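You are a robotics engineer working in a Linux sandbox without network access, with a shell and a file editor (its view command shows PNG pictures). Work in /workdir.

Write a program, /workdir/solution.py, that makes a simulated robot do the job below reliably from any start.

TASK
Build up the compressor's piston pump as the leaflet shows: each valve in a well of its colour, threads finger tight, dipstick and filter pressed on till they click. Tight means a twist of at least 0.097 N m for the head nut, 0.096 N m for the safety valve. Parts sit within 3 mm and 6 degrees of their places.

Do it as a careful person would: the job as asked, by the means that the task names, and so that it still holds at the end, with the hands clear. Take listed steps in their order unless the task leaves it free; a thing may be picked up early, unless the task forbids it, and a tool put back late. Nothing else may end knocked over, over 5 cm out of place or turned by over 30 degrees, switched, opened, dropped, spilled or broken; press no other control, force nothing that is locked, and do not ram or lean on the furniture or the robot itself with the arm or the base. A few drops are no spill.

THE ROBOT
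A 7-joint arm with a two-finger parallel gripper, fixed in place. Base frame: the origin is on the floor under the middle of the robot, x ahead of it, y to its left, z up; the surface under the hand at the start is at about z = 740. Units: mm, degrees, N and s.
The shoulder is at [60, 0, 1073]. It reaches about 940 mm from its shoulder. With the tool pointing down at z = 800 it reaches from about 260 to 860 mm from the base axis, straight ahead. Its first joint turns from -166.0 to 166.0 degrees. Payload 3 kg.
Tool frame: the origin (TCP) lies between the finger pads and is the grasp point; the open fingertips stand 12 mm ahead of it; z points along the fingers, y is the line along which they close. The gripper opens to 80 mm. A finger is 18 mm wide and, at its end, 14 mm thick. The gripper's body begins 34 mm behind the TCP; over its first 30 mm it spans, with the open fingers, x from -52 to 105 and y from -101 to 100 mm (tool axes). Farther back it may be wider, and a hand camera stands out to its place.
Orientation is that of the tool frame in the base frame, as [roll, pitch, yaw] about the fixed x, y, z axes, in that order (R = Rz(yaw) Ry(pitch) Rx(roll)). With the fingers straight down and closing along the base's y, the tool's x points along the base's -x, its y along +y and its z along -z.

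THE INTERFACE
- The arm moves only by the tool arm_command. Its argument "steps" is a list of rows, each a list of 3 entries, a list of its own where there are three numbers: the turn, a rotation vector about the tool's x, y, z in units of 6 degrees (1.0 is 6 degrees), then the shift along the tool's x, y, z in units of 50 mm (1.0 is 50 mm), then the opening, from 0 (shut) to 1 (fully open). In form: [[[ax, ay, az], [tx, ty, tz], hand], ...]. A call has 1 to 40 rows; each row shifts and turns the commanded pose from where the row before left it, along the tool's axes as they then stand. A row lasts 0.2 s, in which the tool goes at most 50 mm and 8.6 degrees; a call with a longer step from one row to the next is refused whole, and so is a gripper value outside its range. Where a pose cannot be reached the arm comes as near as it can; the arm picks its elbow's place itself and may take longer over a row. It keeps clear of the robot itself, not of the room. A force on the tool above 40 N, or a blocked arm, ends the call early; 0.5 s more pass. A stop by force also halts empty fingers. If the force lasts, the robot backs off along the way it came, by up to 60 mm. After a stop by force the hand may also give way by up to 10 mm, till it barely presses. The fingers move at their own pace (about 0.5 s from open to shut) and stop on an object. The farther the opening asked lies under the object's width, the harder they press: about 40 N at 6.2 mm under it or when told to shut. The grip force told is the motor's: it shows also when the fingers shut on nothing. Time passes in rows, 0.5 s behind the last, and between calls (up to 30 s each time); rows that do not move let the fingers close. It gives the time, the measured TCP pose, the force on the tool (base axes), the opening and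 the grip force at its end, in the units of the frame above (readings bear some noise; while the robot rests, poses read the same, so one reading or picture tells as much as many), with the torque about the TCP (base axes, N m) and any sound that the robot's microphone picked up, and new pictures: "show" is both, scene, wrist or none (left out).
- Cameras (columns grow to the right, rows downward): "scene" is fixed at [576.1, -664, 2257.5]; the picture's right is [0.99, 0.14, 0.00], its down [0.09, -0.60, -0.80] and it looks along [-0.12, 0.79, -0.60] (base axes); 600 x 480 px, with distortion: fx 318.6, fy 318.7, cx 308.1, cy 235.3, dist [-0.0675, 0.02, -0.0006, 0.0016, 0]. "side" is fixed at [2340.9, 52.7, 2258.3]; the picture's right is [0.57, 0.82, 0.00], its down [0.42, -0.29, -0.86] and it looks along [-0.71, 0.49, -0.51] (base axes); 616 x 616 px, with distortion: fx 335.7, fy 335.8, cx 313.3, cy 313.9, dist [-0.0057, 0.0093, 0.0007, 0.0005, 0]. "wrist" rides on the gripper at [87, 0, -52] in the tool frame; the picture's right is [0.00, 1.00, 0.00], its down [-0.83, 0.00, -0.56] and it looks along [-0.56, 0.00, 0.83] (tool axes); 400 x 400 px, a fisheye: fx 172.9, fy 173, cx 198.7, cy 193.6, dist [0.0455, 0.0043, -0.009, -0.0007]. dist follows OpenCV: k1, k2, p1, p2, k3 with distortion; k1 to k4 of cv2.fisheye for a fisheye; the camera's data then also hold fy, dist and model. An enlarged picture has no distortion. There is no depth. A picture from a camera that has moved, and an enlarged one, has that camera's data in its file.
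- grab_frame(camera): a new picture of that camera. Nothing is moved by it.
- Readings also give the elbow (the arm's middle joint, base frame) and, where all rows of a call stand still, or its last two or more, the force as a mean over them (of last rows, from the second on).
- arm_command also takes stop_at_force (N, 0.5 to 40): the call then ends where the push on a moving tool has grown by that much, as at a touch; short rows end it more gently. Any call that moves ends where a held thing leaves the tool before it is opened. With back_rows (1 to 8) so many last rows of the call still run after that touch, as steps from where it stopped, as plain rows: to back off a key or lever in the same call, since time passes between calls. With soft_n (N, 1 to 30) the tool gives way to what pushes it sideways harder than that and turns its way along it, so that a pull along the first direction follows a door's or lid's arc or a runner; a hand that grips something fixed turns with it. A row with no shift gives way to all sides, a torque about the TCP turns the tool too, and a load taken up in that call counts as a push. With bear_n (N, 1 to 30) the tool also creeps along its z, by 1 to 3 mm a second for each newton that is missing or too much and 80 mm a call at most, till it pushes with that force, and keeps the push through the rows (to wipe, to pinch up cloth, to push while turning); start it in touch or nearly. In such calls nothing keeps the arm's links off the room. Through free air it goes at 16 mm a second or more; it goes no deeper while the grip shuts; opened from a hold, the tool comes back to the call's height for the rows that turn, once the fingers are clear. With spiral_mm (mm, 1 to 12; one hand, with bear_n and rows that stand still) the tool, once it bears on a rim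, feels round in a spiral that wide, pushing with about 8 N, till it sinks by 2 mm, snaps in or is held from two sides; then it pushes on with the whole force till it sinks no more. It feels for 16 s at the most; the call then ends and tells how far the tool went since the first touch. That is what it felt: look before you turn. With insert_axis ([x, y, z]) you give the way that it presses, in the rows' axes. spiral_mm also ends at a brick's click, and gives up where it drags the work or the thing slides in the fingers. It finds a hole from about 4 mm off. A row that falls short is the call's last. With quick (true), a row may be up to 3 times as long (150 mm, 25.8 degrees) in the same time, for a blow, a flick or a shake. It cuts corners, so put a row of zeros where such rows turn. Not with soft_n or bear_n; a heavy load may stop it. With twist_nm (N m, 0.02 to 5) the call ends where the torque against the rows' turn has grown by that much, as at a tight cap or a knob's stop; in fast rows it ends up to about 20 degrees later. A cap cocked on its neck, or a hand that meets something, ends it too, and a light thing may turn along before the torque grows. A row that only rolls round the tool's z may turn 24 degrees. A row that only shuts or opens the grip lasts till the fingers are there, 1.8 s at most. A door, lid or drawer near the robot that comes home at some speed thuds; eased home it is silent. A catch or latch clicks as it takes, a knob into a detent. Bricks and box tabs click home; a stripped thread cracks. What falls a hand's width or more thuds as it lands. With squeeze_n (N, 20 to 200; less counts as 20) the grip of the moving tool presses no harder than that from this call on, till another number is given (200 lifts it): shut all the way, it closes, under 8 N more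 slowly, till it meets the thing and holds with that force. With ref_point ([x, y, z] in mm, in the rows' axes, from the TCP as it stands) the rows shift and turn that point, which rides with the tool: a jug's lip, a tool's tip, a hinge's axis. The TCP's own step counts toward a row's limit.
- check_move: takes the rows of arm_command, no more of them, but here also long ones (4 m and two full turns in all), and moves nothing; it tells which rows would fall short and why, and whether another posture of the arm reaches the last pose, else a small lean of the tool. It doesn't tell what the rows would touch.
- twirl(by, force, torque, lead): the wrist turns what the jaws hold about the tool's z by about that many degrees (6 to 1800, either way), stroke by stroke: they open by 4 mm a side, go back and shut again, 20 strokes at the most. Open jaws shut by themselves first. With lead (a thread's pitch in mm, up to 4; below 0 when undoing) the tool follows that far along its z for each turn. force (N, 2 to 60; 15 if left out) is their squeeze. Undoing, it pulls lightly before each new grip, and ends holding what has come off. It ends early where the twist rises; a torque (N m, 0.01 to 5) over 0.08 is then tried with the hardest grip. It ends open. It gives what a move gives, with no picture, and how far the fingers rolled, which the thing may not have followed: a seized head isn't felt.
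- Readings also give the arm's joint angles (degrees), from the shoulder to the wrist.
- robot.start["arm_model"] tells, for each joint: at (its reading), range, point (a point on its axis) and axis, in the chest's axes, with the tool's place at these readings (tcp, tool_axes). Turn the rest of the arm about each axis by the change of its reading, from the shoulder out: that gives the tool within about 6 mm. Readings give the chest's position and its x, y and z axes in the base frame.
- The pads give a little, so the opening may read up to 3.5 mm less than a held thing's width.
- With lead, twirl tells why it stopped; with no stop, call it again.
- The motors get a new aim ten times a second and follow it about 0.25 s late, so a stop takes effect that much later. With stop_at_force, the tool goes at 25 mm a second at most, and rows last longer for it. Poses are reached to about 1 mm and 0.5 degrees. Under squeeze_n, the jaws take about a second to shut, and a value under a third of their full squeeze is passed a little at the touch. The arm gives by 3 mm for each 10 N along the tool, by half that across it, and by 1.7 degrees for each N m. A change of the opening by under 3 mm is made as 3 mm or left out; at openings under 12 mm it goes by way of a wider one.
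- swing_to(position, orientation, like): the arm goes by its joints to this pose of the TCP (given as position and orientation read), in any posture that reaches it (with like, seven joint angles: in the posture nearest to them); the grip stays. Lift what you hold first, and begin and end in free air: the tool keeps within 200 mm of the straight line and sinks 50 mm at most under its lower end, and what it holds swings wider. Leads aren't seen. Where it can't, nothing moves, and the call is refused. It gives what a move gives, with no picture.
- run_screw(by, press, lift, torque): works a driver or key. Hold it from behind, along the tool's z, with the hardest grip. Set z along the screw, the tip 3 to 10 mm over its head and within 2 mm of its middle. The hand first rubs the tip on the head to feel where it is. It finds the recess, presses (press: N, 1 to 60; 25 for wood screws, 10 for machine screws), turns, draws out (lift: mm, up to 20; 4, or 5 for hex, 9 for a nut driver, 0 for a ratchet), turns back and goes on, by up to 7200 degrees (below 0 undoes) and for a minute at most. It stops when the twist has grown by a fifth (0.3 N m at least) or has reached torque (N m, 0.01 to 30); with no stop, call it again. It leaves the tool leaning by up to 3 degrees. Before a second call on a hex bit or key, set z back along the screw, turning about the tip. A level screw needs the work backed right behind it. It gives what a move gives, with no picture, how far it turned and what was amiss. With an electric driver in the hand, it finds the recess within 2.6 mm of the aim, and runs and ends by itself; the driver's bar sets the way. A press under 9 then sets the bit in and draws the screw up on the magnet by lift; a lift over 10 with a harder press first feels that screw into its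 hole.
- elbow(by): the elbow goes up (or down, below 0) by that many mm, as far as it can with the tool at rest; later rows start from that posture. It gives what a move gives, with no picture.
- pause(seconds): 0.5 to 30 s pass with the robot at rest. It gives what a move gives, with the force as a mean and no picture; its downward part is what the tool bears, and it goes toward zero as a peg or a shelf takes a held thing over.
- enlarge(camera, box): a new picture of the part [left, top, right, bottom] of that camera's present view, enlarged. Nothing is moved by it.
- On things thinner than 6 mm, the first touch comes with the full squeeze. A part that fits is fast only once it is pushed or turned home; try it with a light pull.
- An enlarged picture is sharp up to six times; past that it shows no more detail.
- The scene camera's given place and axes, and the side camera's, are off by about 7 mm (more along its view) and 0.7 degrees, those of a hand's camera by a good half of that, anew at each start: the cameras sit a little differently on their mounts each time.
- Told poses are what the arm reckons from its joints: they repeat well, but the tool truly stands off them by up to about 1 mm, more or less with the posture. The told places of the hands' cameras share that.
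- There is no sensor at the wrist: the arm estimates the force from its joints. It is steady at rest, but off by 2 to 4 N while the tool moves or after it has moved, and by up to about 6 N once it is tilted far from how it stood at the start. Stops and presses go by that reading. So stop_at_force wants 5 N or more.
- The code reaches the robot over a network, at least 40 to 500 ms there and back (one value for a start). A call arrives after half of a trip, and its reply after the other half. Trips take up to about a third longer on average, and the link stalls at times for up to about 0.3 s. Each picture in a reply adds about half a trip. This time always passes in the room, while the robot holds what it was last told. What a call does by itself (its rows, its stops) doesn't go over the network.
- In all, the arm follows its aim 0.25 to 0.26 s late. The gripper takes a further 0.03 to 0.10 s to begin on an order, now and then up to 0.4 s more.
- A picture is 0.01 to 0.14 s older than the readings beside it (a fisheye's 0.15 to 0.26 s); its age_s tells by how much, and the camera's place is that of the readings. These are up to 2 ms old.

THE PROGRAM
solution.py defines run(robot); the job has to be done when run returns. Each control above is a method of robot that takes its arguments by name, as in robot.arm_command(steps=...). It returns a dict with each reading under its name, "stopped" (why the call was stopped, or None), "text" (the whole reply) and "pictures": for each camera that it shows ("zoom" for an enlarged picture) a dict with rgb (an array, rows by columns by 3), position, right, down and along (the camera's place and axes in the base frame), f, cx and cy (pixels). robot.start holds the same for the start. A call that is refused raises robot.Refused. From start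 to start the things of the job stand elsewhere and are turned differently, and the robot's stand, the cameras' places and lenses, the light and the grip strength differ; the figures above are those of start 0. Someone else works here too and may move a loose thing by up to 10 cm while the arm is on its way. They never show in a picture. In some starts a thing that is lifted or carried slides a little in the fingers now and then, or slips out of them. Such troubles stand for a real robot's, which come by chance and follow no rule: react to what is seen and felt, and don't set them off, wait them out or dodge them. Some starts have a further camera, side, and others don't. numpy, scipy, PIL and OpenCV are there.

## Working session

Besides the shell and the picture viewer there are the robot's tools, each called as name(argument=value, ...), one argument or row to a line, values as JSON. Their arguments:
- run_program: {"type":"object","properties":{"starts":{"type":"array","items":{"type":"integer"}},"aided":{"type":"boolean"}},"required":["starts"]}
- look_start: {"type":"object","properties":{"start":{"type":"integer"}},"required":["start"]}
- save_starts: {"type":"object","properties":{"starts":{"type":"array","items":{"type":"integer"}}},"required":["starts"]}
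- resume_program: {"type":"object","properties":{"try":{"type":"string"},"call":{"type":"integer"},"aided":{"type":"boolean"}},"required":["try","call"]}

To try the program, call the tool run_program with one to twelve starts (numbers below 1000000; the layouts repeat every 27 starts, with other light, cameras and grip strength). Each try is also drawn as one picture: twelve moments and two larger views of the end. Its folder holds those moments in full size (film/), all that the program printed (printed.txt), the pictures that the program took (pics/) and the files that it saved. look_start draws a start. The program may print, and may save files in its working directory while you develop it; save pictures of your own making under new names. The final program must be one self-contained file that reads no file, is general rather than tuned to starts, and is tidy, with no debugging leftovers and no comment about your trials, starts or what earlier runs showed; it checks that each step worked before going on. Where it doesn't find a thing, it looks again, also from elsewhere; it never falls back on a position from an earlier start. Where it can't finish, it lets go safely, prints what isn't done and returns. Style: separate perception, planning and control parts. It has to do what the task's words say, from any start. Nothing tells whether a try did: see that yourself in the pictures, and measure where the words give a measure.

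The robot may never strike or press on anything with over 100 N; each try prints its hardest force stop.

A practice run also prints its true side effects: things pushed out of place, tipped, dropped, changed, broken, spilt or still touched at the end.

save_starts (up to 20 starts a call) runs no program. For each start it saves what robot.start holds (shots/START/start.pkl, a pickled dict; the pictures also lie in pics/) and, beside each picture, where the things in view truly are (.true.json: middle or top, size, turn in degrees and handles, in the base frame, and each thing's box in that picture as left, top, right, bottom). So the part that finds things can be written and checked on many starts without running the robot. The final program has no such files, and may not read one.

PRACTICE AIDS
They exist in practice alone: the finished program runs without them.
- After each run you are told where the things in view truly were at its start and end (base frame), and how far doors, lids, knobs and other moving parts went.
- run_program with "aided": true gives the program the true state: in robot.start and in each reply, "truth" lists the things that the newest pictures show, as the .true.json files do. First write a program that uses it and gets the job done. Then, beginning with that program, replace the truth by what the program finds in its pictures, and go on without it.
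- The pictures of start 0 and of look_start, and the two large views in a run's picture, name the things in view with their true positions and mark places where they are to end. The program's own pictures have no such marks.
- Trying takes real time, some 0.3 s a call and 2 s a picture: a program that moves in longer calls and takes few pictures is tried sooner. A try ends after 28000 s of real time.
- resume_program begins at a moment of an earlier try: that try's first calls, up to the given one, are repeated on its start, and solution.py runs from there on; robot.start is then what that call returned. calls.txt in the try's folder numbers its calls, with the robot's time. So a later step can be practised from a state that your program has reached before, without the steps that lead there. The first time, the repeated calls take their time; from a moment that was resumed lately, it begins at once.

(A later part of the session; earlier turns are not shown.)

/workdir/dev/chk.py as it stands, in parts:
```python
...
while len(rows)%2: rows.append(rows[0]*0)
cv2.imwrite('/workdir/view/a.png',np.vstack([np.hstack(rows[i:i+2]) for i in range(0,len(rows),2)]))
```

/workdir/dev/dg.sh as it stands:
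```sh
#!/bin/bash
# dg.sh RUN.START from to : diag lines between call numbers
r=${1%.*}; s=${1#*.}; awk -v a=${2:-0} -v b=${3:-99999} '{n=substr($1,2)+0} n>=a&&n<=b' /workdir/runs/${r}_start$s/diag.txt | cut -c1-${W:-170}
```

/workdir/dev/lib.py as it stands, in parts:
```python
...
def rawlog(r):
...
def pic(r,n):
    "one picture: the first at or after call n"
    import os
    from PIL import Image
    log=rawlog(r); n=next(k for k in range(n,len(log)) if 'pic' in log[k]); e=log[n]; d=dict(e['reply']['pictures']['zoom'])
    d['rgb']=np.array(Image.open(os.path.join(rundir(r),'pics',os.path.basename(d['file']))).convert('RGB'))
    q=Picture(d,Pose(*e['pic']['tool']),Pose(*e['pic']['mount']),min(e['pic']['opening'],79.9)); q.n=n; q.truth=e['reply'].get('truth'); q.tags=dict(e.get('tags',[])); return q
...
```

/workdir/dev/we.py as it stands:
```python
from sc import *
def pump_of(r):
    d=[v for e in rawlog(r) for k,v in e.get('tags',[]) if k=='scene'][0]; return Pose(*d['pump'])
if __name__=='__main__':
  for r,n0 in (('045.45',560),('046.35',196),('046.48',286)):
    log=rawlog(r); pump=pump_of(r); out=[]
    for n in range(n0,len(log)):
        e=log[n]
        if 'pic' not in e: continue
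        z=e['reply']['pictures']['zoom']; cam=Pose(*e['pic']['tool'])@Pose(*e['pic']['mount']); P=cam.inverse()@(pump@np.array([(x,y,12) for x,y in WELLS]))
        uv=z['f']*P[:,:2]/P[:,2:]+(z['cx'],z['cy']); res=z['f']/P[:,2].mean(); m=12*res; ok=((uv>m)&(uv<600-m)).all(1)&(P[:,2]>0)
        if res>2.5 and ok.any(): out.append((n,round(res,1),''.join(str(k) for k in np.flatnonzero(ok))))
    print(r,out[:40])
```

run_program(
  starts=[236,223,229,65,227,231,233,235],
  aided=true,
)

```text
start 236: the program ran to its end; ended at 1999 s after 922 calls; force stops 0; side effects: none; picture: runs/062_start236/film.png
truly, at the start (base frame, mm): copper gasket middle [63.0, 574.0, 755.0], turned -49.0 degrees; valve plate middle [352.0, 659.0, 745.0], turned 145.0 degrees; delivery valve middle [251.0, 386.0, 747.0], turned 107.0 degrees; delivery valve middle [482.0, 572.0, 747.0], turned -151.0 degrees; intake valve middle [575.0, 66.0, 747.0], turned 123.0 degrees; intake valve middle [640.0, 381.0, 747.0], turned -53.0 degrees; head gasket middle [135.0, 637.0, 755.0], turned -49.0 degrees; cylinder head middle [602.0, 283.0, 767.0], turned 138.0 degrees; pleated element middle [466.0, 273.0, 751.0], turned 33.0 degrees; head nut middle [434.0, 352.0, 745.0], turned -59.0 degrees; head nut middle [330.0, 256.0, 745.0], turned -5.0 degrees; pump dipstick middle [-74.0, 762.0, 750.0], turned 169.0 degrees; safety valve middle [16.0, 764.0, 793.0], turned -31.0 degrees; filter base middle [280.0, 320.0, 749.0], turned -83.0 degrees; filter cover middle [647.0, 143.0, 754.0], turned 152.0 degrees; gasket rest middle [99.0, 606.0, 747.0], turned -49.0 degrees
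truly, at the end (base frame, mm): copper gasket middle [353.0, 495.0, 853.0], turned -45.0 degrees; valve plate middle [354.0, 495.0, 859.0], turned -45.0 degrees; delivery valve middle [331.0, 500.0, 864.0], turned -58.0 degrees; delivery valve middle [360.0, 472.0, 864.0], turned -84.0 degrees; intake valve middle [377.0, 490.0, 864.0], turned 159.0 degrees; intake valve middle [349.0, 518.0, 864.0], turned -22.0 degrees; head gasket middle [353.0, 494.0, 864.0], turned -45.0 degrees; cylinder head middle [354.0, 496.0, 892.0], turned -45.0 degrees; pleated element middle [342.0, 507.0, 923.0], turned 64.0 degrees; head nut middle [380.0, 442.0, 896.0], turned 81.0 degrees; head nut middle [300.0, 521.0, 896.0], turned 153.0 degrees; head nut middle [331.0, 545.0, 896.0], turned 130.0 degrees; head nut middle [403.0, 473.0, 896.0], turned 57.0 degrees; pump dipstick middle [422.0, 427.0, 798.0], turned -41.0 degrees; safety valve middle [371.0, 479.0, 918.0], turned 45.0 degrees; filter base middle [342.0, 508.0, 916.0], turned -83.0 degrees
The dipstick: it has slid too far in the fingers.
The valve plate: it is not where it was.
The blue valve: injected.
The red valve: injected.
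The cylinder head: it is not where it was.
The head nut: injected.
The head nut: injected.
The head nut: injected.
cpu 284 s, 922 calls

start 223: the program ran to its end; ended at 1714 s after 766 calls; force stops 0; side effects: none; picture: runs/062_start223/film.png
truly, at the start (base frame, mm): copper gasket middle [106.0, 400.0, 755.0], turned -37.0 degrees; valve plate middle [286.0, 560.0, 745.0], turned -47.0 degrees; delivery valve middle [459.0, 186.0, 747.0], turned 130.0 degrees; delivery valve middle [582.0, 119.0, 747.0], turned -2.0 degrees; intake valve middle [383.0, 240.0, 747.0], turned 128.0 degrees; intake valve middle [653.0, -47.0, 747.0], turned 25.0 degrees; head gasket middle [164.0, 477.0, 755.0], turned -37.0 degrees; cylinder head middle [729.0, 196.0, 767.0], turned -173.0 degrees; pleated element middle [329.0, 216.0, 751.0], turned -53.0 degrees; head nut middle [445.0, 572.0, 745.0], turned 78.0 degrees; head nut middle [596.0, 171.0, 745.0], turned -170.0 degrees; pump dipstick middle [70.0, 642.0, 750.0], turned 50.0 degrees; safety valve middle [163.0, 658.0, 793.0], turned -55.0 degrees; filter base middle [600.0, 285.0, 749.0], turned 41.0 degrees; filter cover middle [498.0, 80.0, 754.0], turned -75.0 degrees; gasket rest middle [135.0, 439.0, 747.0], turned -37.0 degrees
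truly, at the end (base frame, mm): copper gasket middle [424.0, 353.0, 853.0], turned -45.0 degrees; valve plate middle [425.0, 353.0, 859.0], turned -45.0 degrees; delivery valve middle [430.0, 331.0, 864.0], turned 135.0 degrees; delivery valve middle [402.0, 359.0, 864.0], turned -92.0 degrees; intake valve middle [419.0, 376.0, 864.0], turned 143.0 degrees; intake valve middle [448.0, 348.0, 864.0], turned 74.0 degrees; head gasket middle [425.0, 353.0, 864.0], turned -45.0 degrees; cylinder head middle [425.0, 353.0, 892.0], turned -45.0 degrees; pleated element middle [413.0, 366.0, 923.0], turned -54.0 degrees; head nut middle [474.0, 331.0, 896.0], turned 121.0 degrees; head nut middle [402.0, 403.0, 896.0], turned -139.0 degrees; head nut middle [371.0, 380.0, 896.0], turned 152.0 degrees; head nut middle [450.0, 301.0, 896.0], turned -158.0 degrees; pump dipstick middle [493.0, 285.0, 798.0], turned -57.0 degrees; safety valve middle [442.0, 336.0, 918.0], turned 15.0 degrees; filter base middle [413.0, 365.0, 916.0], turned -3.0 degrees
The blue valve: injected.
The red valve: it is not where it was.
The red valve: injected.
The head nut: it is not where it was.
The head nut: injected.
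cpu 156 s, 766 calls

start 229: the program ran to its end; ended at 2280 s after 1048 calls; force stops 0; side effects: none; picture: runs/062_start229/film.png
truly, at the start (base frame, mm): copper gasket middle [171.0, 641.0, 755.0], turned -30.0 degrees; valve plate middle [392.0, 738.0, 745.0], turned -29.0 degrees; delivery valve middle [597.0, 451.0, 747.0], turned 110.0 degrees; delivery valve middle [630.0, 222.0, 747.0], turned -4.0 degrees; intake valve middle [330.0, 321.0, 747.0], turned -132.0 degrees; intake valve middle [613.0, 308.0, 747.0], turned -71.0 degrees; head gasket middle [219.0, 725.0, 755.0], turned -30.0 degrees; cylinder head middle [521.0, 374.0, 767.0], turned -139.0 degrees; pleated element middle [577.0, 623.0, 751.0], turned 130.0 degrees; head nut middle [150.0, 792.0, 745.0], turned 67.0 degrees; head nut middle [513.0, 694.0, 745.0], turned 0.0 degrees; head nut middle [408.0, 446.0, 745.0], turned 75.0 degrees; head nut middle [268.0, 541.0, 745.0], turned -59.0 degrees; pump dipstick middle [333.0, 488.0, 750.0], turned -82.0 degrees; safety valve middle [2.0, 715.0, 793.0], turned -43.0 degrees; filter base middle [693.0, 431.0, 749.0], turned 88.0 degrees
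truly, at the end (base frame, mm): copper gasket middle [424.0, 565.0, 853.0], turned -45.0 degrees; valve plate middle [424.0, 566.0, 859.0], turned -44.0 degrees; head gasket middle [424.0, 565.0, 864.0], turned -45.0 degrees; cylinder head middle [425.0, 566.0, 892.0], turned -45.0 degrees; head nut middle [474.0, 543.0, 896.0], turned 1.0 degrees; head nut middle [450.0, 513.0, 896.0], turned -157.0 degrees; head nut middle [371.0, 592.0, 896.0], turned 101.0 degrees; pump dipstick middle [493.0, 497.0, 798.0], turned -19.0 degrees; safety valve middle [442.0, 549.0, 918.0], turned 14.0 degrees; filter base middle [413.0, 578.0, 916.0], turned 124.0 degrees; filter cover middle [413.0, 578.0, 926.0], turned -114.0 degrees; gasket rest middle [195.0, 683.0, 747.0], turned -30.0 degrees; leaflet middle [673.0, 771.0, 873.0], turned -44.0 degrees
The head nut: it has to be taken another way.
The blue valve: injected.
The red valve: it has slid too far in the fingers.
The head nut: injected.
The head nut: injected.
The head nut: it is not where it was.
The head nut: injected.
The filter element: it cannot be made out between the fingers.
cpu 370 s, 1048 calls

start 65: the program ran to its end; ended at 2351 s after 963 calls; force stops 0; side effects: none; picture: runs/062_start65/film.png
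truly, at the start (base frame, mm): copper gasket middle [194.0, 460.0, 755.0], turned -32.0 degrees; valve plate middle [417.0, 637.0, 745.0], turned -172.0 degrees; delivery valve middle [393.0, 267.0, 747.0], turned -67.0 degrees; delivery valve middle [691.0, 197.0, 747.0], turned -4.0 degrees; intake valve middle [525.0, 175.0, 747.0], turned 17.0 degrees; intake valve middle [606.0, 296.0, 747.0], turned -147.0 degrees; head gasket middle [244.0, 542.0, 755.0], turned -32.0 degrees; cylinder head middle [780.0, 307.0, 767.0], turned 45.0 degrees; pleated element middle [586.0, 228.0, 751.0], turned -44.0 degrees; head nut middle [103.0, 537.0, 745.0], turned 20.0 degrees; head nut middle [725.0, 337.0, 745.0], turned -130.0 degrees; pump dipstick middle [279.0, 770.0, 750.0], turned -138.0 degrees; safety valve middle [128.0, 646.0, 793.0], turned -35.0 degrees; filter base middle [497.0, 257.0, 749.0], turned -126.0 degrees; filter cover middle [676.0, 97.0, 754.0], turned -71.0 degrees; gasket rest middle [219.0, 501.0, 747.0], turned -32.0 degrees
truly, at the end (base frame, mm): copper gasket middle [496.0, 424.0, 853.0], turned -45.0 degrees; valve plate middle [496.0, 424.0, 858.0], turned -45.0 degrees; delivery valve middle [473.0, 429.0, 864.0], turned -77.0 degrees; delivery valve middle [501.0, 401.0, 864.0], turned 18.0 degrees; intake valve middle [518.0, 419.0, 864.0], turned 52.0 degrees; intake valve middle [491.0, 447.0, 864.0], turned -144.0 degrees; head gasket middle [496.0, 424.0, 864.0], turned -45.0 degrees; cylinder head middle [494.0, 424.0, 892.0], turned -45.0 degrees; pleated element middle [482.0, 436.0, 923.0], turned -30.0 degrees; head nut middle [521.0, 371.0, 896.0], turned 73.0 degrees; head nut middle [472.0, 474.0, 896.0],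 turned -147.0 degrees; head nut middle [544.0, 402.0, 896.0], turned 138.0 degrees; head nut middle [442.0, 450.0, 896.0], turned 24.0 degrees; pump dipstick middle [564.0, 356.0, 798.0], turned -34.0 degrees; safety valve middle [511.0, 407.0, 918.0], turned 15.0 degrees; filter base middle [482.0, 436.0, 916.0], turned -110.0 degrees
The head nut: the fingers did not get it.
The head nut: injected.
The head nut: it has to be taken another way.
The head nut: injected.
cpu 640 s, 963 calls

start 227: the program ran to its end; ended at 1411 s after 656 calls; force stops 0; side effects: none; picture: runs/062_start227/film.png
truly, at the start (base frame, mm): copper gasket middle [194.0, 460.0, 755.0], turned -32.0 degrees; valve plate middle [417.0, 637.0, 745.0], turned -172.0 degrees; delivery valve middle [393.0, 267.0, 747.0], turned -67.0 degrees; delivery valve middle [691.0, 197.0, 747.0], turned -4.0 degrees; intake valve middle [525.0, 175.0, 747.0], turned 17.0 degrees; intake valve middle [606.0, 296.0, 747.0], turned -147.0 degrees; head gasket middle [244.0, 542.0, 755.0], turned -32.0 degrees; cylinder head middle [780.0, 307.0, 767.0], turned 45.0 degrees; pleated element middle [586.0, 228.0, 751.0], turned -44.0 degrees; head nut middle [103.0, 537.0, 745.0], turned 20.0 degrees; head nut middle [522.0, 115.0, 745.0], turned 148.0 degrees; head nut middle [593.0, 130.0, 745.0], turned 164.0 degrees; head nut middle [725.0, 337.0, 745.0], turned -130.0 degrees; pump dipstick middle [279.0, 770.0, 750.0], turned -138.0 degrees; safety valve middle [128.0, 646.0, 793.0], turned -35.0 degrees; filter base middle [497.0, 257.0, 749.0], turned -126.0 degrees
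truly, at the end (base frame, mm): copper gasket middle [495.0, 424.0, 853.0], turned -45.0 degrees; valve plate middle [496.0, 424.0, 859.0], turned -45.0 degrees; delivery valve middle [473.0, 429.0, 864.0], turned -76.0 degrees; delivery valve middle [501.0, 402.0, 864.0], turned 10.0 degrees; intake valve middle [519.0, 419.0, 864.0], turned 48.0 degrees; intake valve middle [490.0, 447.0, 864.0], turned -146.0 degrees; head gasket middle [495.0, 424.0, 864.0], turned -45.0 degrees; cylinder head middle [495.0, 424.0, 892.0], turned -45.0 degrees; pleated element middle [483.0, 436.0, 923.0], turned -30.0 degrees; head nut middle [521.0, 371.0, 896.0], turned 79.0 degrees; head nut middle [442.0, 450.0, 896.0], turned -31.0 degrees; head nut middle [472.0, 474.0, 896.0], turned 38.0 degrees; head nut middle [544.0, 402.0, 896.0], turned -2.0 degrees; pump dipstick middle [564.0, 356.0, 798.0], turned -34.0 degrees; safety valve middle [512.0, 407.0, 918.0], turned 15.0 degrees; filter base middle [483.0, 436.0, 916.0], turned -110.0 degrees
The red valve: injected.
The head nut: injected.
cpu 81 s, 656 calls

start 231: the program ran to its end; ended at 2762 s after 919 calls; force stops 0; side effects: none; picture: runs/062_start231/film.png
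truly, at the start (base frame, mm): copper gasket middle [186.0, 415.0, 755.0], turned -22.0 degrees; valve plate middle [492.0, 524.0, 745.0], turned -71.0 degrees; delivery valve middle [382.0, 194.0, 747.0], turned -9.0 degrees; delivery valve middle [474.0, 172.0, 747.0], turned -174.0 degrees; intake valve middle [713.0, 77.0, 747.0], turned -82.0 degrees; intake valve middle [561.0, 133.0, 747.0], turned 78.0 degrees; head gasket middle [222.0, 504.0, 755.0], turned -22.0 degrees; cylinder head middle [773.0, 245.0, 767.0], turned -151.0 degrees; pleated element middle [317.0, 292.0, 751.0], turned 52.0 degrees; head nut middle [464.0, 108.0, 745.0], turned -39.0 degrees; head nut middle [577.0, -3.0, 745.0], turned 114.0 degrees; pump dipstick middle [131.0, 630.0, 750.0], turned 147.0 degrees; safety valve middle [358.0, 571.0, 793.0], turned -9.0 degrees; filter base middle [621.0, 221.0, 749.0], turned 52.0 degrees; filter cover middle [631.0, 116.0, 754.0], turned 139.0 degrees; gasket rest middle [204.0, 460.0, 747.0], turned -22.0 degrees
truly, at the end (base frame, mm): copper gasket middle [495.0, 353.0, 853.0], turned -45.0 degrees; valve plate middle [495.0, 353.0, 859.0], turned -45.0 degrees; delivery valve middle [382.0, 194.0, 747.0], turned -9.0 degrees; delivery valve middle [474.0, 172.0, 747.0], turned -174.0 degrees; intake valve middle [713.0, 77.0, 747.0], turned -82.0 degrees; intake valve middle [717.0, 99.0, 749.0], turned 132.0 degrees; head gasket middle [222.0, 504.0, 755.0], turned -22.0 degrees; cylinder head middle [773.0, 245.0, 767.0], turned -151.0 degrees; pleated element middle [317.0, 292.0, 751.0], turned 52.0 degrees; head nut middle [464.0, 108.0, 745.0], turned -39.0 degrees; head nut middle [577.0, -3.0, 745.0], turned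 114.0 degrees; head nut middle [337.0, 409.0, 745.0], turned 1.0 degrees; pump dipstick middle [564.0, 285.0, 798.0], turned -20.0 degrees; safety valve middle [358.0, 571.0, 793.0], turned -9.0 degrees; filter base middle [621.0, 221.0, 749.0], turned 52.0 degrees; filter cover middle [626.0, 99.0, 754.0], turned 130.0 degrees
The blue valve: injected.
Stopped: too many calls.
Not done: blue valve, blue valve, red valve, red valve, head gasket, cylinder head, head nut, head nut, head nut, head nut, safety valve, filter base, filter element, filter cover
cpu 665 s, 919 calls

start 233: the program ran to its end; ended at 1554 s after 722 calls; force stops 0; side effects: none; picture: runs/062_start233/film.png
truly, at the start (base frame, mm): copper gasket middle [182.0, 532.0, 755.0], turned -52.0 degrees; valve plate middle [374.0, 618.0, 745.0], turned -54.0 degrees; delivery valve middle [411.0, 255.0, 747.0], turned 161.0 degrees; delivery valve middle [801.0, 252.0, 747.0], turned 174.0 degrees; intake valve middle [461.0, 295.0, 747.0], turned 63.0 degrees; intake valve middle [430.0, 195.0, 747.0], turned 177.0 degrees; head gasket middle [258.0, 590.0, 755.0], turned -52.0 degrees; cylinder head middle [670.0, 318.0, 767.0], turned -87.0 degrees; pleated element middle [576.0, 554.0, 751.0], turned 96.0 degrees; head nut middle [327.0, 330.0, 745.0], turned 99.0 degrees; head nut middle [327.0, 436.0, 745.0], turned -155.0 degrees; head nut middle [688.0, 183.0, 745.0], turned 3.0 degrees; pump dipstick middle [254.0, 393.0, 750.0], turned -175.0 degrees; safety valve middle [211.0, 729.0, 793.0], turned -60.0 degrees; filter base middle [493.0, 219.0, 749.0], turned -136.0 degrees; filter cover middle [686.0, 100.0, 754.0], turned -142.0 degrees
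truly, at the end (base frame, mm): copper gasket middle [495.0, 424.0, 853.0], turned -45.0 degrees; valve plate middle [495.0, 424.0, 859.0], turned -45.0 degrees; delivery valve middle [500.0, 401.0, 864.0], turned 168.0 degrees; delivery valve middle [473.0, 429.0, 864.0], turned -166.0 degrees; intake valve middle [518.0, 419.0, 864.0], turned 27.0 degrees; intake valve middle [490.0, 447.0, 864.0], turned -165.0 degrees; head gasket middle [496.0, 424.0, 864.0], turned -45.0 degrees; cylinder head middle [496.0, 424.0, 892.0], turned -45.0 degrees; pleated element middle [484.0, 436.0, 923.0], turned 113.0 degrees; head nut middle [544.0, 402.0, 896.0], turned -178.0 degrees; head nut middle [472.0, 474.0, 896.0], turned -18.0 degrees; head nut middle [521.0, 371.0, 896.0], turned 81.0 degrees; head nut middle [442.0, 450.0, 896.0], turned 149.0 degrees; pump dipstick middle [564.0, 356.0, 798.0], turned -65.0 degrees; safety valve middle [513.0, 407.0, 918.0], turned 16.0 degrees; filter base middle [483.0, 436.0, 916.0], turned -122.0 degrees
The blue valve: it is not where it was.
The blue valve: injected.
The head nut: injected.
cpu 169 s, 722 calls

start 235: the program ran to its end; ended at 1887 s after 873 calls; force stops 0; side effects: none; picture: runs/062_start235/film.png
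truly, at the start (base frame, mm): copper gasket middle [232.0, 410.0, 755.0], turned -78.0 degrees; valve plate middle [429.0, 554.0, 745.0], turned 26.0 degrees; delivery valve middle [656.0, 363.0, 747.0], turned -144.0 degrees; delivery valve middle [413.0, 260.0, 747.0], turned 171.0 degrees; intake valve middle [811.0, -85.0, 747.0], turned 148.0 degrees; intake valve middle [739.0, 95.0, 747.0], turned -8.0 degrees; head gasket middle [326.0, 431.0, 755.0], turned -78.0 degrees; cylinder head middle [837.0, 161.0, 767.0], turned 143.0 degrees; pleated element middle [426.0, 126.0, 751.0], turned 143.0 degrees; head nut middle [545.0, 144.0, 745.0], turned -52.0 degrees; head nut middle [397.0, 306.0, 745.0], turned 179.0 degrees; head nut middle [621.0, 433.0, 745.0], turned -174.0 degrees; pump dipstick middle [447.0, 360.0, 750.0], turned 50.0 degrees; safety valve middle [323.0, 598.0, 793.0], turned -50.0 degrees; filter base middle [754.0, -153.0, 749.0], turned 62.0 degrees; filter cover middle [673.0, -6.0, 754.0], turned -50.0 degrees
truly, at the end (base frame, mm): copper gasket middle [565.0, 282.0, 853.0], turned -45.0 degrees; valve plate middle [566.0, 283.0, 859.0], turned -45.0 degrees; head gasket middle [566.0, 282.0, 864.0], turned -45.0 degrees; cylinder head middle [565.0, 283.0, 892.0], turned -45.0 degrees; head nut middle [592.0, 230.0, 896.0], turned 42.0 degrees; head nut middle [615.0, 260.0, 896.0], turned -91.0 degrees; head nut middle [543.0, 332.0, 896.0], turned -77.0 degrees; head nut middle [513.0, 309.0, 896.0], turned 132.0 degrees; pump dipstick middle [634.0, 214.0, 798.0], turned -94.0 degrees; safety valve middle [582.0, 266.0, 918.0], turned 6.0 degrees; filter base middle [553.0, 295.0, 916.0], turned 124.0 degrees;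 filter cover middle [553.0, 295.0, 926.0], turned -7.0 degrees; leaflet middle [741.0, 565.0, 873.0], turned -46.0 degrees; gasket rest middle [279.0, 421.0, 747.0], turned -78.0 degrees
The red valve: injected.
The red valve: it has slid too far in the fingers.
The cylinder head: it slipped out of the fingers.
The head nut: injected.
The head nut: it is not where it was.
The head nut: it slipped out of the fingers.
The head nut: injected.
cpu 163 s, 873 calls
```

```bash
cd /workdir && cp final_v3.py solution.py; grep -c FLIPPED runs/062_*/diag.txt; grep -n "INJECT" runs/062_start231/diag.txt; n=$(grep "INJECT" runs/062_start231/diag.txt | head -1 | sed 's/^\[\([0-9]*\).*/\1/'); W=175 dev/dg.sh 062.231 $n 99999 | grep -v "held\|carried" | head -120
```

```text
runs/062_start223/diag.txt:0
runs/062_start227/diag.txt:0
runs/062_start229/diag.txt:0
runs/062_start231/diag.txt:0
runs/062_start233/diag.txt:0
runs/062_start235/diag.txt:0
runs/062_start236/diag.txt:0
runs/062_start65/diag.txt:0
79:[138 211s] INJECT blue valve row 18 height 195
[138 211s] INJECT blue valve row 18 height 195
[138 211s]    !! carry Lost('injected')
[139 213s]    lost at [522. 334. 935.] pump frame [32.  5. 82.]
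[144 218s]   doubt blue valve 0.77 0.21 [420. 381. 868.]
[145 218s]   doubt blue valve 0.76 0.27 [526. 349. 871.]
[146 218s]   doubt blue valve 0.76 0.30 [488. 386. 871.]
[147 218s]   doubt blue valve 0.73 0.28 [488. 373. 868.]
[148 218s]   doubt blue valve 0.73 0.31 [515. 347. 868.]
[149 218s]   doubt blue valve 0.72 0.28 [501. 359. 868.]
[150 218s]   doubt blue valve 0.70 0.21 [465. 426. 868.]
[151 218s]   doubt blue valve 0.70 0.26 [524. 339. 868.]
[152 218s]   doubt blue valve 0.78 0.15 [485. 384. 911.]
[153 218s]   doubt blue valve 0.72 0.15 [553. 328. 911.]
[154 218s]   doubt blue valve 0.72 0.19 [520. 292. 911.]
[155 218s]   doubt blue valve 0.71 0.22 [435. 373. 911.]
[156 218s]   doubt blue valve 0.64 0.20 [472. 410. 908.]
[157 218s]   doubt blue valve 0.84 0.32 [403. 387. 812.]
[158 218s]   doubt blue valve 0.79 0.27 [528. 259. 812.]
[159 218s]   doubt blue valve 0.78 0.30 [459. 445. 812.]
[160 218s]   doubt blue valve 0.76 0.29 [587. 320. 812.]
[161 218s]   doubt blue valve 0.62 0.27 [577. 331. 812.]
[162 218s]   doubt blue valve 0.84 0.29 [400. 388. 803.]
[163 218s]   doubt blue valve 0.79 0.25 [458. 448. 803.]
[164 218s]   doubt blue valve 0.78 0.30 [590. 319. 803.]
[165 218s]   doubt blue valve 0.62 0.29 [579. 331. 803.]
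[172 280s]   stray blue valve 0.10 [417.2 365.6 815.1] tilt 106 ('true', [382.0, 194.0, 747.0], 0)
[180 303s]   stray blue valve 0.20 [518.6 344.9 866.6] tilt 77 ('true', [474.0, 172.0, 747.0], 0)
[188 328s]   stray blue valve 0.13 [452.9 423.1 812.2] tilt 180 ('true', [358.0, 571.0, 793.0], 0)
[192 336s]   doubt blue valve 0.78 0.25 [423. 383. 868.]
[193 336s]   doubt blue valve 0.74 0.28 [530. 346. 871.]
[194 336s]   doubt blue valve 0.74 0.30 [508. 350. 871.]
[195 336s]   doubt blue valve 0.73 0.26 [521. 336. 871.]
[196 336s]   doubt blue valve 0.73 0.17 [488. 387. 871.]
[197 336s]   doubt blue valve 0.72 0.28 [490. 373. 868.]
[198 336s]   doubt blue valve 0.71 0.32 [502. 360. 868.]
[199 336s]   doubt blue valve 0.71 0.22 [468. 428. 868.]
[200 336s]   doubt blue valve 0.77 0.17 [487. 385. 911.]
[201 336s]   doubt blue valve 0.76 0.22 [519. 337. 911.]
[202 336s]   doubt blue valve 0.71 0.24 [522. 295. 911.]
[203 336s]   doubt blue valve 0.71 0.23 [437. 377. 908.]
[204 336s]   doubt blue valve 0.64 0.16 [509. 312. 908.]
[205 336s]   doubt blue valve 0.64 0.15 [475. 413. 908.]
[206 336s]   doubt blue valve 0.59 0.17 [556. 327. 908.]
[207 336s]   doubt blue valve 0.86 0.29 [405. 388. 812.]
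[208 336s]   doubt blue valve 0.79 0.28 [462. 446. 812.]
[209 336s]   doubt blue valve 0.77 0.29 [529. 261. 812.]
[210 336s]   doubt blue valve 0.76 0.29 [590. 320. 812.]
[211 336s]   doubt blue valve 0.61 0.26 [579. 331. 812.]
[212 336s]   doubt blue valve 0.86 0.27 [403. 389. 803.]
[213 336s]   doubt blue valve 0.80 0.27 [461. 449. 803.]
[214 336s]   doubt blue valve 0.79 0.32 [530. 258. 803.]
[215 336s]   doubt blue valve 0.67 0.30 [593. 319. 803.]
[216 336s]   doubt blue valve 0.61 0.30 [582. 330. 803.]
[223 402s]   stray blue valve 0.06 [525.6 222.7 801.4] tilt 91 ('true', [474.0, 172.0, 747.0], 0)
[231 426s]   stray blue valve 0.18 [520.8 346.  865.3] tilt 113 ('true', [474.0, 172.0, 747.0], 0)
[239 456s]   stray blue valve 0.10 [566.7 308.9 806.4] tilt 89 ('true', [474.0, 172.0, 747.0], 0)
[243 466s]   doubt blue valve 0.82 0.22 [735. 434. 747.]
[244 466s]   doubt blue valve 0.76 0.00 [536. 239. 750.]
[244 466s]   stray blue valve 0.00 [537.1 238.  747.2] tilt 0 ('true', [474.0, 172.0, 747.0], 0)
[245 466s]   doubt blue valve 0.75 0.00 [606. 315. 750.]
[245 466s]   stray blue valve 0.00 [610.8 312.1 747.2] tilt 0 ('true', [474.0, 172.0, 747.0], 0)
[246 466s]   doubt blue valve 0.74 0.00 [382. 394. 750.]
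[246 466s]   stray blue valve 0.00 [380.  394.6 747.2] tilt 0 ('true', [358.0, 571.0, 793.0], 0)
[247 466s]   doubt blue valve 0.74 0.00 [454. 467. 750.]
[247 466s]   stray blue valve 0.00 [454.5 469.  747.2] tilt 0 ('true', [358.0, 571.0, 793.0], 0)
[248 466s]   doubt blue valve 0.66 0.28 [615.  89. 747.]
[255 502s]   stray blue valve 0.10 [633.6  88.8 759.1] tilt 89 ('true', [713.0, 77.0, 747.0], 0)
[263 535s]   stray blue valve 0.29 [748.  423.5 746.4] tilt 105 ('true', [717.0, 99.0, 749.0], 101)
[267 543s]   seen blue valve 0.85 0.61 [717. 101. 750.]
[268 543s]   doubt blue valve 0.81 0.19 [735. 435. 747.]
[269 543s]   doubt blue valve 0.76 0.00 [607. 311. 750.]
[269 543s]   stray blue valve 0.00 [609.6 313.7 747.2] tilt 0 ('true', [474.0, 172.0, 747.0], 0)
[270 543s]   doubt blue valve 0.75 0.00 [536. 239. 750.]
[270 543s]   stray blue valve 0.00 [535.5 239.2 747.2] tilt 0 ('true', [474.0, 172.0, 747.0], 0)
[277 576s]   stray blue valve 0.00 [714.   77.3 747.2] tilt 0 ('true', [713.0, 77.0, 747.0], 0)
[285 609s]   stray blue valve 0.30 [747.8 423.4 746.5] tilt 105 ('true', [717.0, 99.0, 749.0], 101)
[293 632s]   stray blue valve 0.19 [518.5 347.8 864.3] tilt 141 ('true', [474.0, 172.0, 747.0], 0)
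[293 632s]   stray blue valve 0.20 [490.2 375.  863.5] tilt 33 ('true', [474.0, 172.0, 747.0], 0)
[293 632s]   stray blue valve 0.19 [500.6 329.1 863.6] tilt 135 ('true', [474.0, 172.0, 747.0], 0)
[293 632s]   stray blue valve 0.19 [473.2 357.4 863.7] tilt 35 ('true', [474.0, 172.0, 747.0], 0)
[297 666s]   doubt blue valve 0.85 0.13 [614. 311. 747.]
[297 666s]   stray blue valve 0.13 [602.7 322.5 747.2] tilt 0 ('true', [474.0, 172.0, 747.0], 0)
[298 666s]   seen blue valve 0.84 0.52 [720. 100. 747.]
[299 666s]   doubt blue valve 0.80 0.21 [776. 395. 747.]
[300 666s]   doubt blue valve 0.65 0.18 [599. 331. 747.]
[307 701s]   stray blue valve 0.00 [713.7  77.  747.2] tilt 0 ('true', [713.0, 77.0, 747.0], 0)
[315 740s]   stray blue valve 0.23 [785.1 376.8 736.2] tilt 141 ('true', [717.0, 99.0, 749.0], 101)
[323 769s]   stray blue valve 0.00 [609.9 308.5 747.2] tilt 0 ('true', [474.0, 172.0, 747.0], 0)
[327 779s]   seen blue valve 0.83 0.63 [717. 102. 747.]
[328 779s]   doubt blue valve 0.80 0.20 [225. 130. 747.]
[329 779s]   doubt blue valve 0.76 0.00 [385. 388. 750.]
[329 779s]   stray blue valve 0.00 [379.4 393.1 747.2] tilt 0 ('true', [358.0, 571.0, 793.0], 0)
[330 779s]   doubt blue valve 0.75 0.00 [535. 235. 750.]
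[330 779s]   stray blue valve 0.00 [537.7 236.2 747.2] tilt 0 ('true', [474.0, 172.0, 747.0], 0)
[331 779s]   doubt blue valve 0.75 0.27 [606. 302. 750.]
[332 779s]   doubt blue valve 0.69 0.15 [481. 285. 747.]
[339 815s]   stray blue valve 0.00 [713.7  77.1 747.2] tilt 0 ('true', [713.0, 77.0, 747.0], 0)
[347 842s]   stray blue valve 0.00 [612.8 309.  747.2] tilt 0 ('true', [474.0, 172.0, 747.0], 0)
[355 866s]   stray blue valve 0.13 [220.2 118.9 757. ] tilt 89 ('true', [382.0, 194.0, 747.0], 0)
[359 876s]   doubt blue valve 0.82 0.27 [396. 414. 747.]
[360 876s]   doubt blue valve 0.76 0.08 [452. 465. 750.]
[360 876s]   stray blue valve 0.08 [481.4 444.4 747.2] tilt 0 ('true', [358.0, 571.0, 793.0], 0)
[361 876s]   doubt blue valve 0.75 0.18 [605. 319. 750.]
[362 876s]   doubt blue valve 0.74 0.28 [387. 406. 750.]
[363 876s]   doubt blue valve 0.66 0.10 [433. 450. 747.]
[363 876s]   stray blue valve 0.10 [434.9 452.  747.2] tilt 0 ('true', [358.0, 571.0, 793.0], 0)
[364 876s]   doubt blue valve 0.66 0.20 [600. 329. 747.]
[365 876s]   doubt blue valve 0.66 0.10 [455. 474. 747.]
[365 876s]   stray blue valve 0.10 [437.2 454.3 747.2] tilt 0 ('true', [358.0, 571.0, 793.0], 0)
[366 876s]   doubt blue valve 0.66 0.13 [440. 458. 747.]
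[366 876s]   stray blue valve 0.13 [441.6 458.7 747.2] tilt 0 ('true', [358.0, 571.0, 793.0], 0)
[373 915s]   stray blue valve 0.00 [381.4 398.9 747.2] tilt 0 ('true', [358.0, 571.0, 793.0], 0)
[381 947s]   stray blue valve 0.00 [380.3 392.7 747.2] tilt 0 ('true', [358.0, 571.0, 793.0], 0)
[389 976s]   stray blue valve 0.00 [609.5 308.8 747.2] tilt 0 ('true', [474.0, 172.0, 747.0], 0)
[393 986s]   doubt blue valve 0.81 0.28 [434. 454. 747.]
[394 986s]   doubt blue valve 0.77 0.29 [448. 459. 750.]
[395 986s]   doubt blue valve 0.77 0.34 [377. 392. 750.]
[396 986s]   doubt blue valve 0.76 0.00 [531. 243. 750.]
[396 986s]   stray blue valve 0.00 [532.4 240.  747.2] tilt 0 ('true', [474.0, 172.0, 747.0], 0)
[397 986s]   doubt blue valve 0.68 0.21 [493. 274. 747.]
```

```bash
cd /workdir && grep -h "no flip" runs/062_*/diag.txt; sed -n 60,80p dev/lib.py; cat dev/rp.py | head -40; cat dev/we2.py | head -30; cat dev/sv.py | head -30
```

```text
[64 72s] no flip TypeError('cannot unpack non-iterable NoneType object')
[64 68s] no flip TypeError('cannot unpack non-iterable NoneType object')
[88 72s] no flip TypeError('cannot unpack non-iterable NoneType object')
[62 58s] no flip TypeError('cannot unpack non-iterable NoneType object')
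[67 71s] no flip TypeError('cannot unpack non-iterable NoneType object')
[70 69s] no flip TypeError('cannot unpack non-iterable NoneType object')
[71 62s] no flip TypeError('cannot unpack non-iterable NoneType object')
[74 64s] no flip TypeError('cannot unpack non-iterable NoneType object')
        if 'pic' in e:
            q=Picture(e['reply']['pictures']['zoom'],Pose(*e['pic']['tool']),mount or Pose(*e['pic']['mount']),min(e['pic']['opening'],79.9))
            q.tags=dict(e.get('tags',[])); q.n=n; q.truth=e['reply'].get('truth'); q.file=e['reply']['pictures']['zoom']['file']; out.append(q)
    return out,log
def rundir(d):
    import os
    if d.startswith('/'): return d
    if '.' in d: d=d.replace('.','_start')
    return f'/workdir/runs/{d}' if os.path.isdir(f'/workdir/runs/{d}') else glob.glob(f'/workdir/runs/{d}*')[0]
_LOGS={}
def rawlog(r):
    if r not in _LOGS:
        if len(_LOGS)>3: _LOGS.clear()
        import os
        d=rundir(r); log=_LOGS[r]=pickle.load(open(d+'/log.pkl','rb'))
        nums=sorted({int(os.path.basename(f).split('_')[0]) for f in glob.glob(d+'/pics/*.png')})
        for k,e in zip(nums,[e for e in log if 'reply' in e and e['reply'].get('pictures')]):
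            for c,p in e['reply']['pictures'].items(): p['file']=f'{d}/pics/{k:03d}_{c}.png'
    return _LOGS[r]
def pic(r,n):
    "one picture: the first at or after call n"
"replay helpers"
from lib import *
def state(r,n):
    P,log=runpics(r); sc=Scene(); KN={k.name:k for k in BENCH_KINDS}
    S=[v for e in log[:n] for k,v in e.get('tags',[]) if k=='scene'] or [v for e in log for k,v in e.get('tags',[]) if k=='scene'][:1]
    d=S[-1]; sc.pump=Body(PUMP,Pose(*d['pump'])); sc.fixtures.append(sc.pump); sc.level=sc.pump.pose.p[2]-DECK_HEIGHT
    for m,p,R in d['things']:
        if m in KN: sc.add(Thing(KN[m].shape,Pose(p,R),KN[m]))
    wide=[p for p in P if np.allclose(log[p.n]['args']['box'],Scout.WIDE)]
    first=next(k for k,e in enumerate(log) if any(t[0]=='pumpag' for t in e.get('tags',[])))
    sc.colour=bench_colour([p for p in wide if p.n<first]); return P,log,sc,wide
from we import *
def tumbles():
    for tilt in (0,20,75,100,125,155,180):
        for a in np.linspace(0,360,1+int(12*np.sin(np.radians(tilt))),endpoint=False): yield turn(tilt*heading(a))
def job(a):
    r,ns,colour=a; pump=pump_of(r); pics=[pic(r,n) for n in ns]; plate=Body(VALVE_PLATE,pump@Pose(1.5*Z)); others=[Body(PUMP,pump),plate]; out=[]; kind=VALVE_KINDS[colour]
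    for w,(x,y) in enumerate(WELLS):
        c=pump@(x,y,14); t=time.time()
        if not all(p.contains(p.project(c),30) for p in pics): continue
        R=[]
        for axes in tumbles():
            th=Thing(VALVE,Pose(c,axes)@Pose(-6.75*Z),kind); th.pose,ag=th.measure(pics,3,0,others,14); R.append((ag,th))
        R.sort(key=lambda v:-v[0]); out.append(f'{r} {ns} well {w} %.0fs '%(time.time()-t)+' | '.join('%.2f t%.0f %s'%(ag,th.pose.tilt,(pump.inverse()@th.middle-(x,y,0)).round(1)) for ag,th in R[:3]))
    return out
if __name__=='__main__':
    from multiprocessing import Pool
    for o in Pool(2).imap(job,[('045.45',(592,596),'red'),('045.45',(574,632),'red'),('046.35',(203,253),'blue'),('046.35',(236,240),'blue'),('046.48',(293,356),'red'),('046.48',(324,328),'red')]): print(*o,sep='\n')
from lib import *
import time, json
from plan import SC, scene_of, lean_
st=pickle.load(open('/workdir/shots/213/start.pkl','rb'))
def scene213(upto='safety valve',pump=(672,177)):
    sc=Scene(); sc.pump=Body(PUMP,Pose.level((*pump,852),-45)); sc.fixtures.append(sc.pump)
    sc.bench[:]=0
    ij=np.mgrid[:1000,:1000][::-1].reshape(2,-1).T; P=np.c_[(ij-500)*2.5,np.zeros(len(ij))]; L=sc.pump.pose.inverse()@P
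    sc.bench=np.uint8((abs(L[:,0])<620)&(L[:,1]>-220)&(L[:,1]<380)).reshape(1000,1000)
    sc.add(Thing(LEAFLET,sc.pump.pose@Pose((0,235,-112)),LEAFLET_KIND))
    steps=leaflet_steps()
    while steps[0].kind.name!=upto:
        s=steps.pop(0); sc.fitted.append(Thing(s.kind.shape,sc.pump.pose@Pose(s.seat),s.kind))
    return sc,Planner(Kinematics(st),sc),steps[0]
if __name__=='__main__':
    sc,pl,step=scene213(); seat=sc.pump.pose@Pose(step.seat)
    for yaw in (90,-90):
        part=Thing(SAFETY_VALVE,Pose.level((561,407,740),yaw)@SAFETY_KIND.looks[2].resting,SAFETY_KIND); sc.loose.append(part)
        print('axis',part.pose.R[:,2]); t=time.time(); plan=pl.fitting(part,step,seat); print(time.time()-t)
        if plan:
            g=plan.grasp; part.pose=plan.source; hold=g.hold(part); goal=plan.target.shifted((step.entry+10)*Z)@hold.inverse()
            print(lean_(g),g.pose.p,'goal',goal.p,goal.R[:,2],pl.kinematics.posture(goal),'asc',pl.kinematics.ascent(goal.shifted(45*Z)))
            print('carry',pl.carrying(g.at(part).shifted(12*Z),goal,part,hold,g.width) is not None)
        sc.loose.remove(part)
    print(pl.kinematics.range)
```

```bash
cd /workdir/dev && sed -n 80,110p lib.py; cat > nb.py <<'E'
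from lib import *
r='062.231'; log=rawlog(r)
ns=[n for n in range(262,350) if 'pic' in log[n]]
sel=[264,266,267,273,277,303,307,335,339]
print(ns)
T=[]
for n in [266,267,272,277,298,302,307,327,334,339]:
    p=pic(r,n); im=cv2.resize(p.rgb,None,fx=400/max(p.rgb.shape[:2]),fy=400/max(p.rgb.shape[:2])); t=np.zeros((400,400,3),np.uint8); t[:im.shape[0],:im.shape[1]]=im[:400,:400]; cv2.putText(t,str(p.n),(3,14),0,.5,(255,255,0),1); T.append(t)
cv2.imwrite('/workdir/view/a.png',np.vstack([np.hstack(T[:5]),np.hstack(T[5:])])[...,::-1])
E
python nb.py
```

```text
    "one picture: the first at or after call n"
    import os
    from PIL import Image
    log=rawlog(r); n=next(k for k in range(n,len(log)) if 'pic' in log[k]); e=log[n]; d=dict(e['reply']['pictures']['zoom'])
    d['rgb']=np.array(Image.open(os.path.join(rundir(r),'pics',os.path.basename(d['file']))).convert('RGB'))
    q=Picture(d,Pose(*e['pic']['tool']),Pose(*e['pic']['mount']),min(e['pic']['opening'],79.9)); q.n=n; q.truth=e['reply'].get('truth'); q.tags=dict(e.get('tags',[])); return q
def colour_of(r):
    log=rawlog(r); first=next(k for k,e in enumerate(log) if any(t[0]=='pumpag' for t in e.get('tags',[])))
    return bench_colour([pic(r,n) for n in range(first) if 'pic' in log[n] and np.allclose(log[n]['args']['box'],Scout.WIDE)])
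[263, 266, 267, 268, 269, 270, 273, 277, 281, 285, 289, 293, 296, 297, 298, 299, 300, 303, 307, 311, 315, 319, 323, 326, 327, 328, 329, 330, 331, 332, 335, 339, 343, 347]
```

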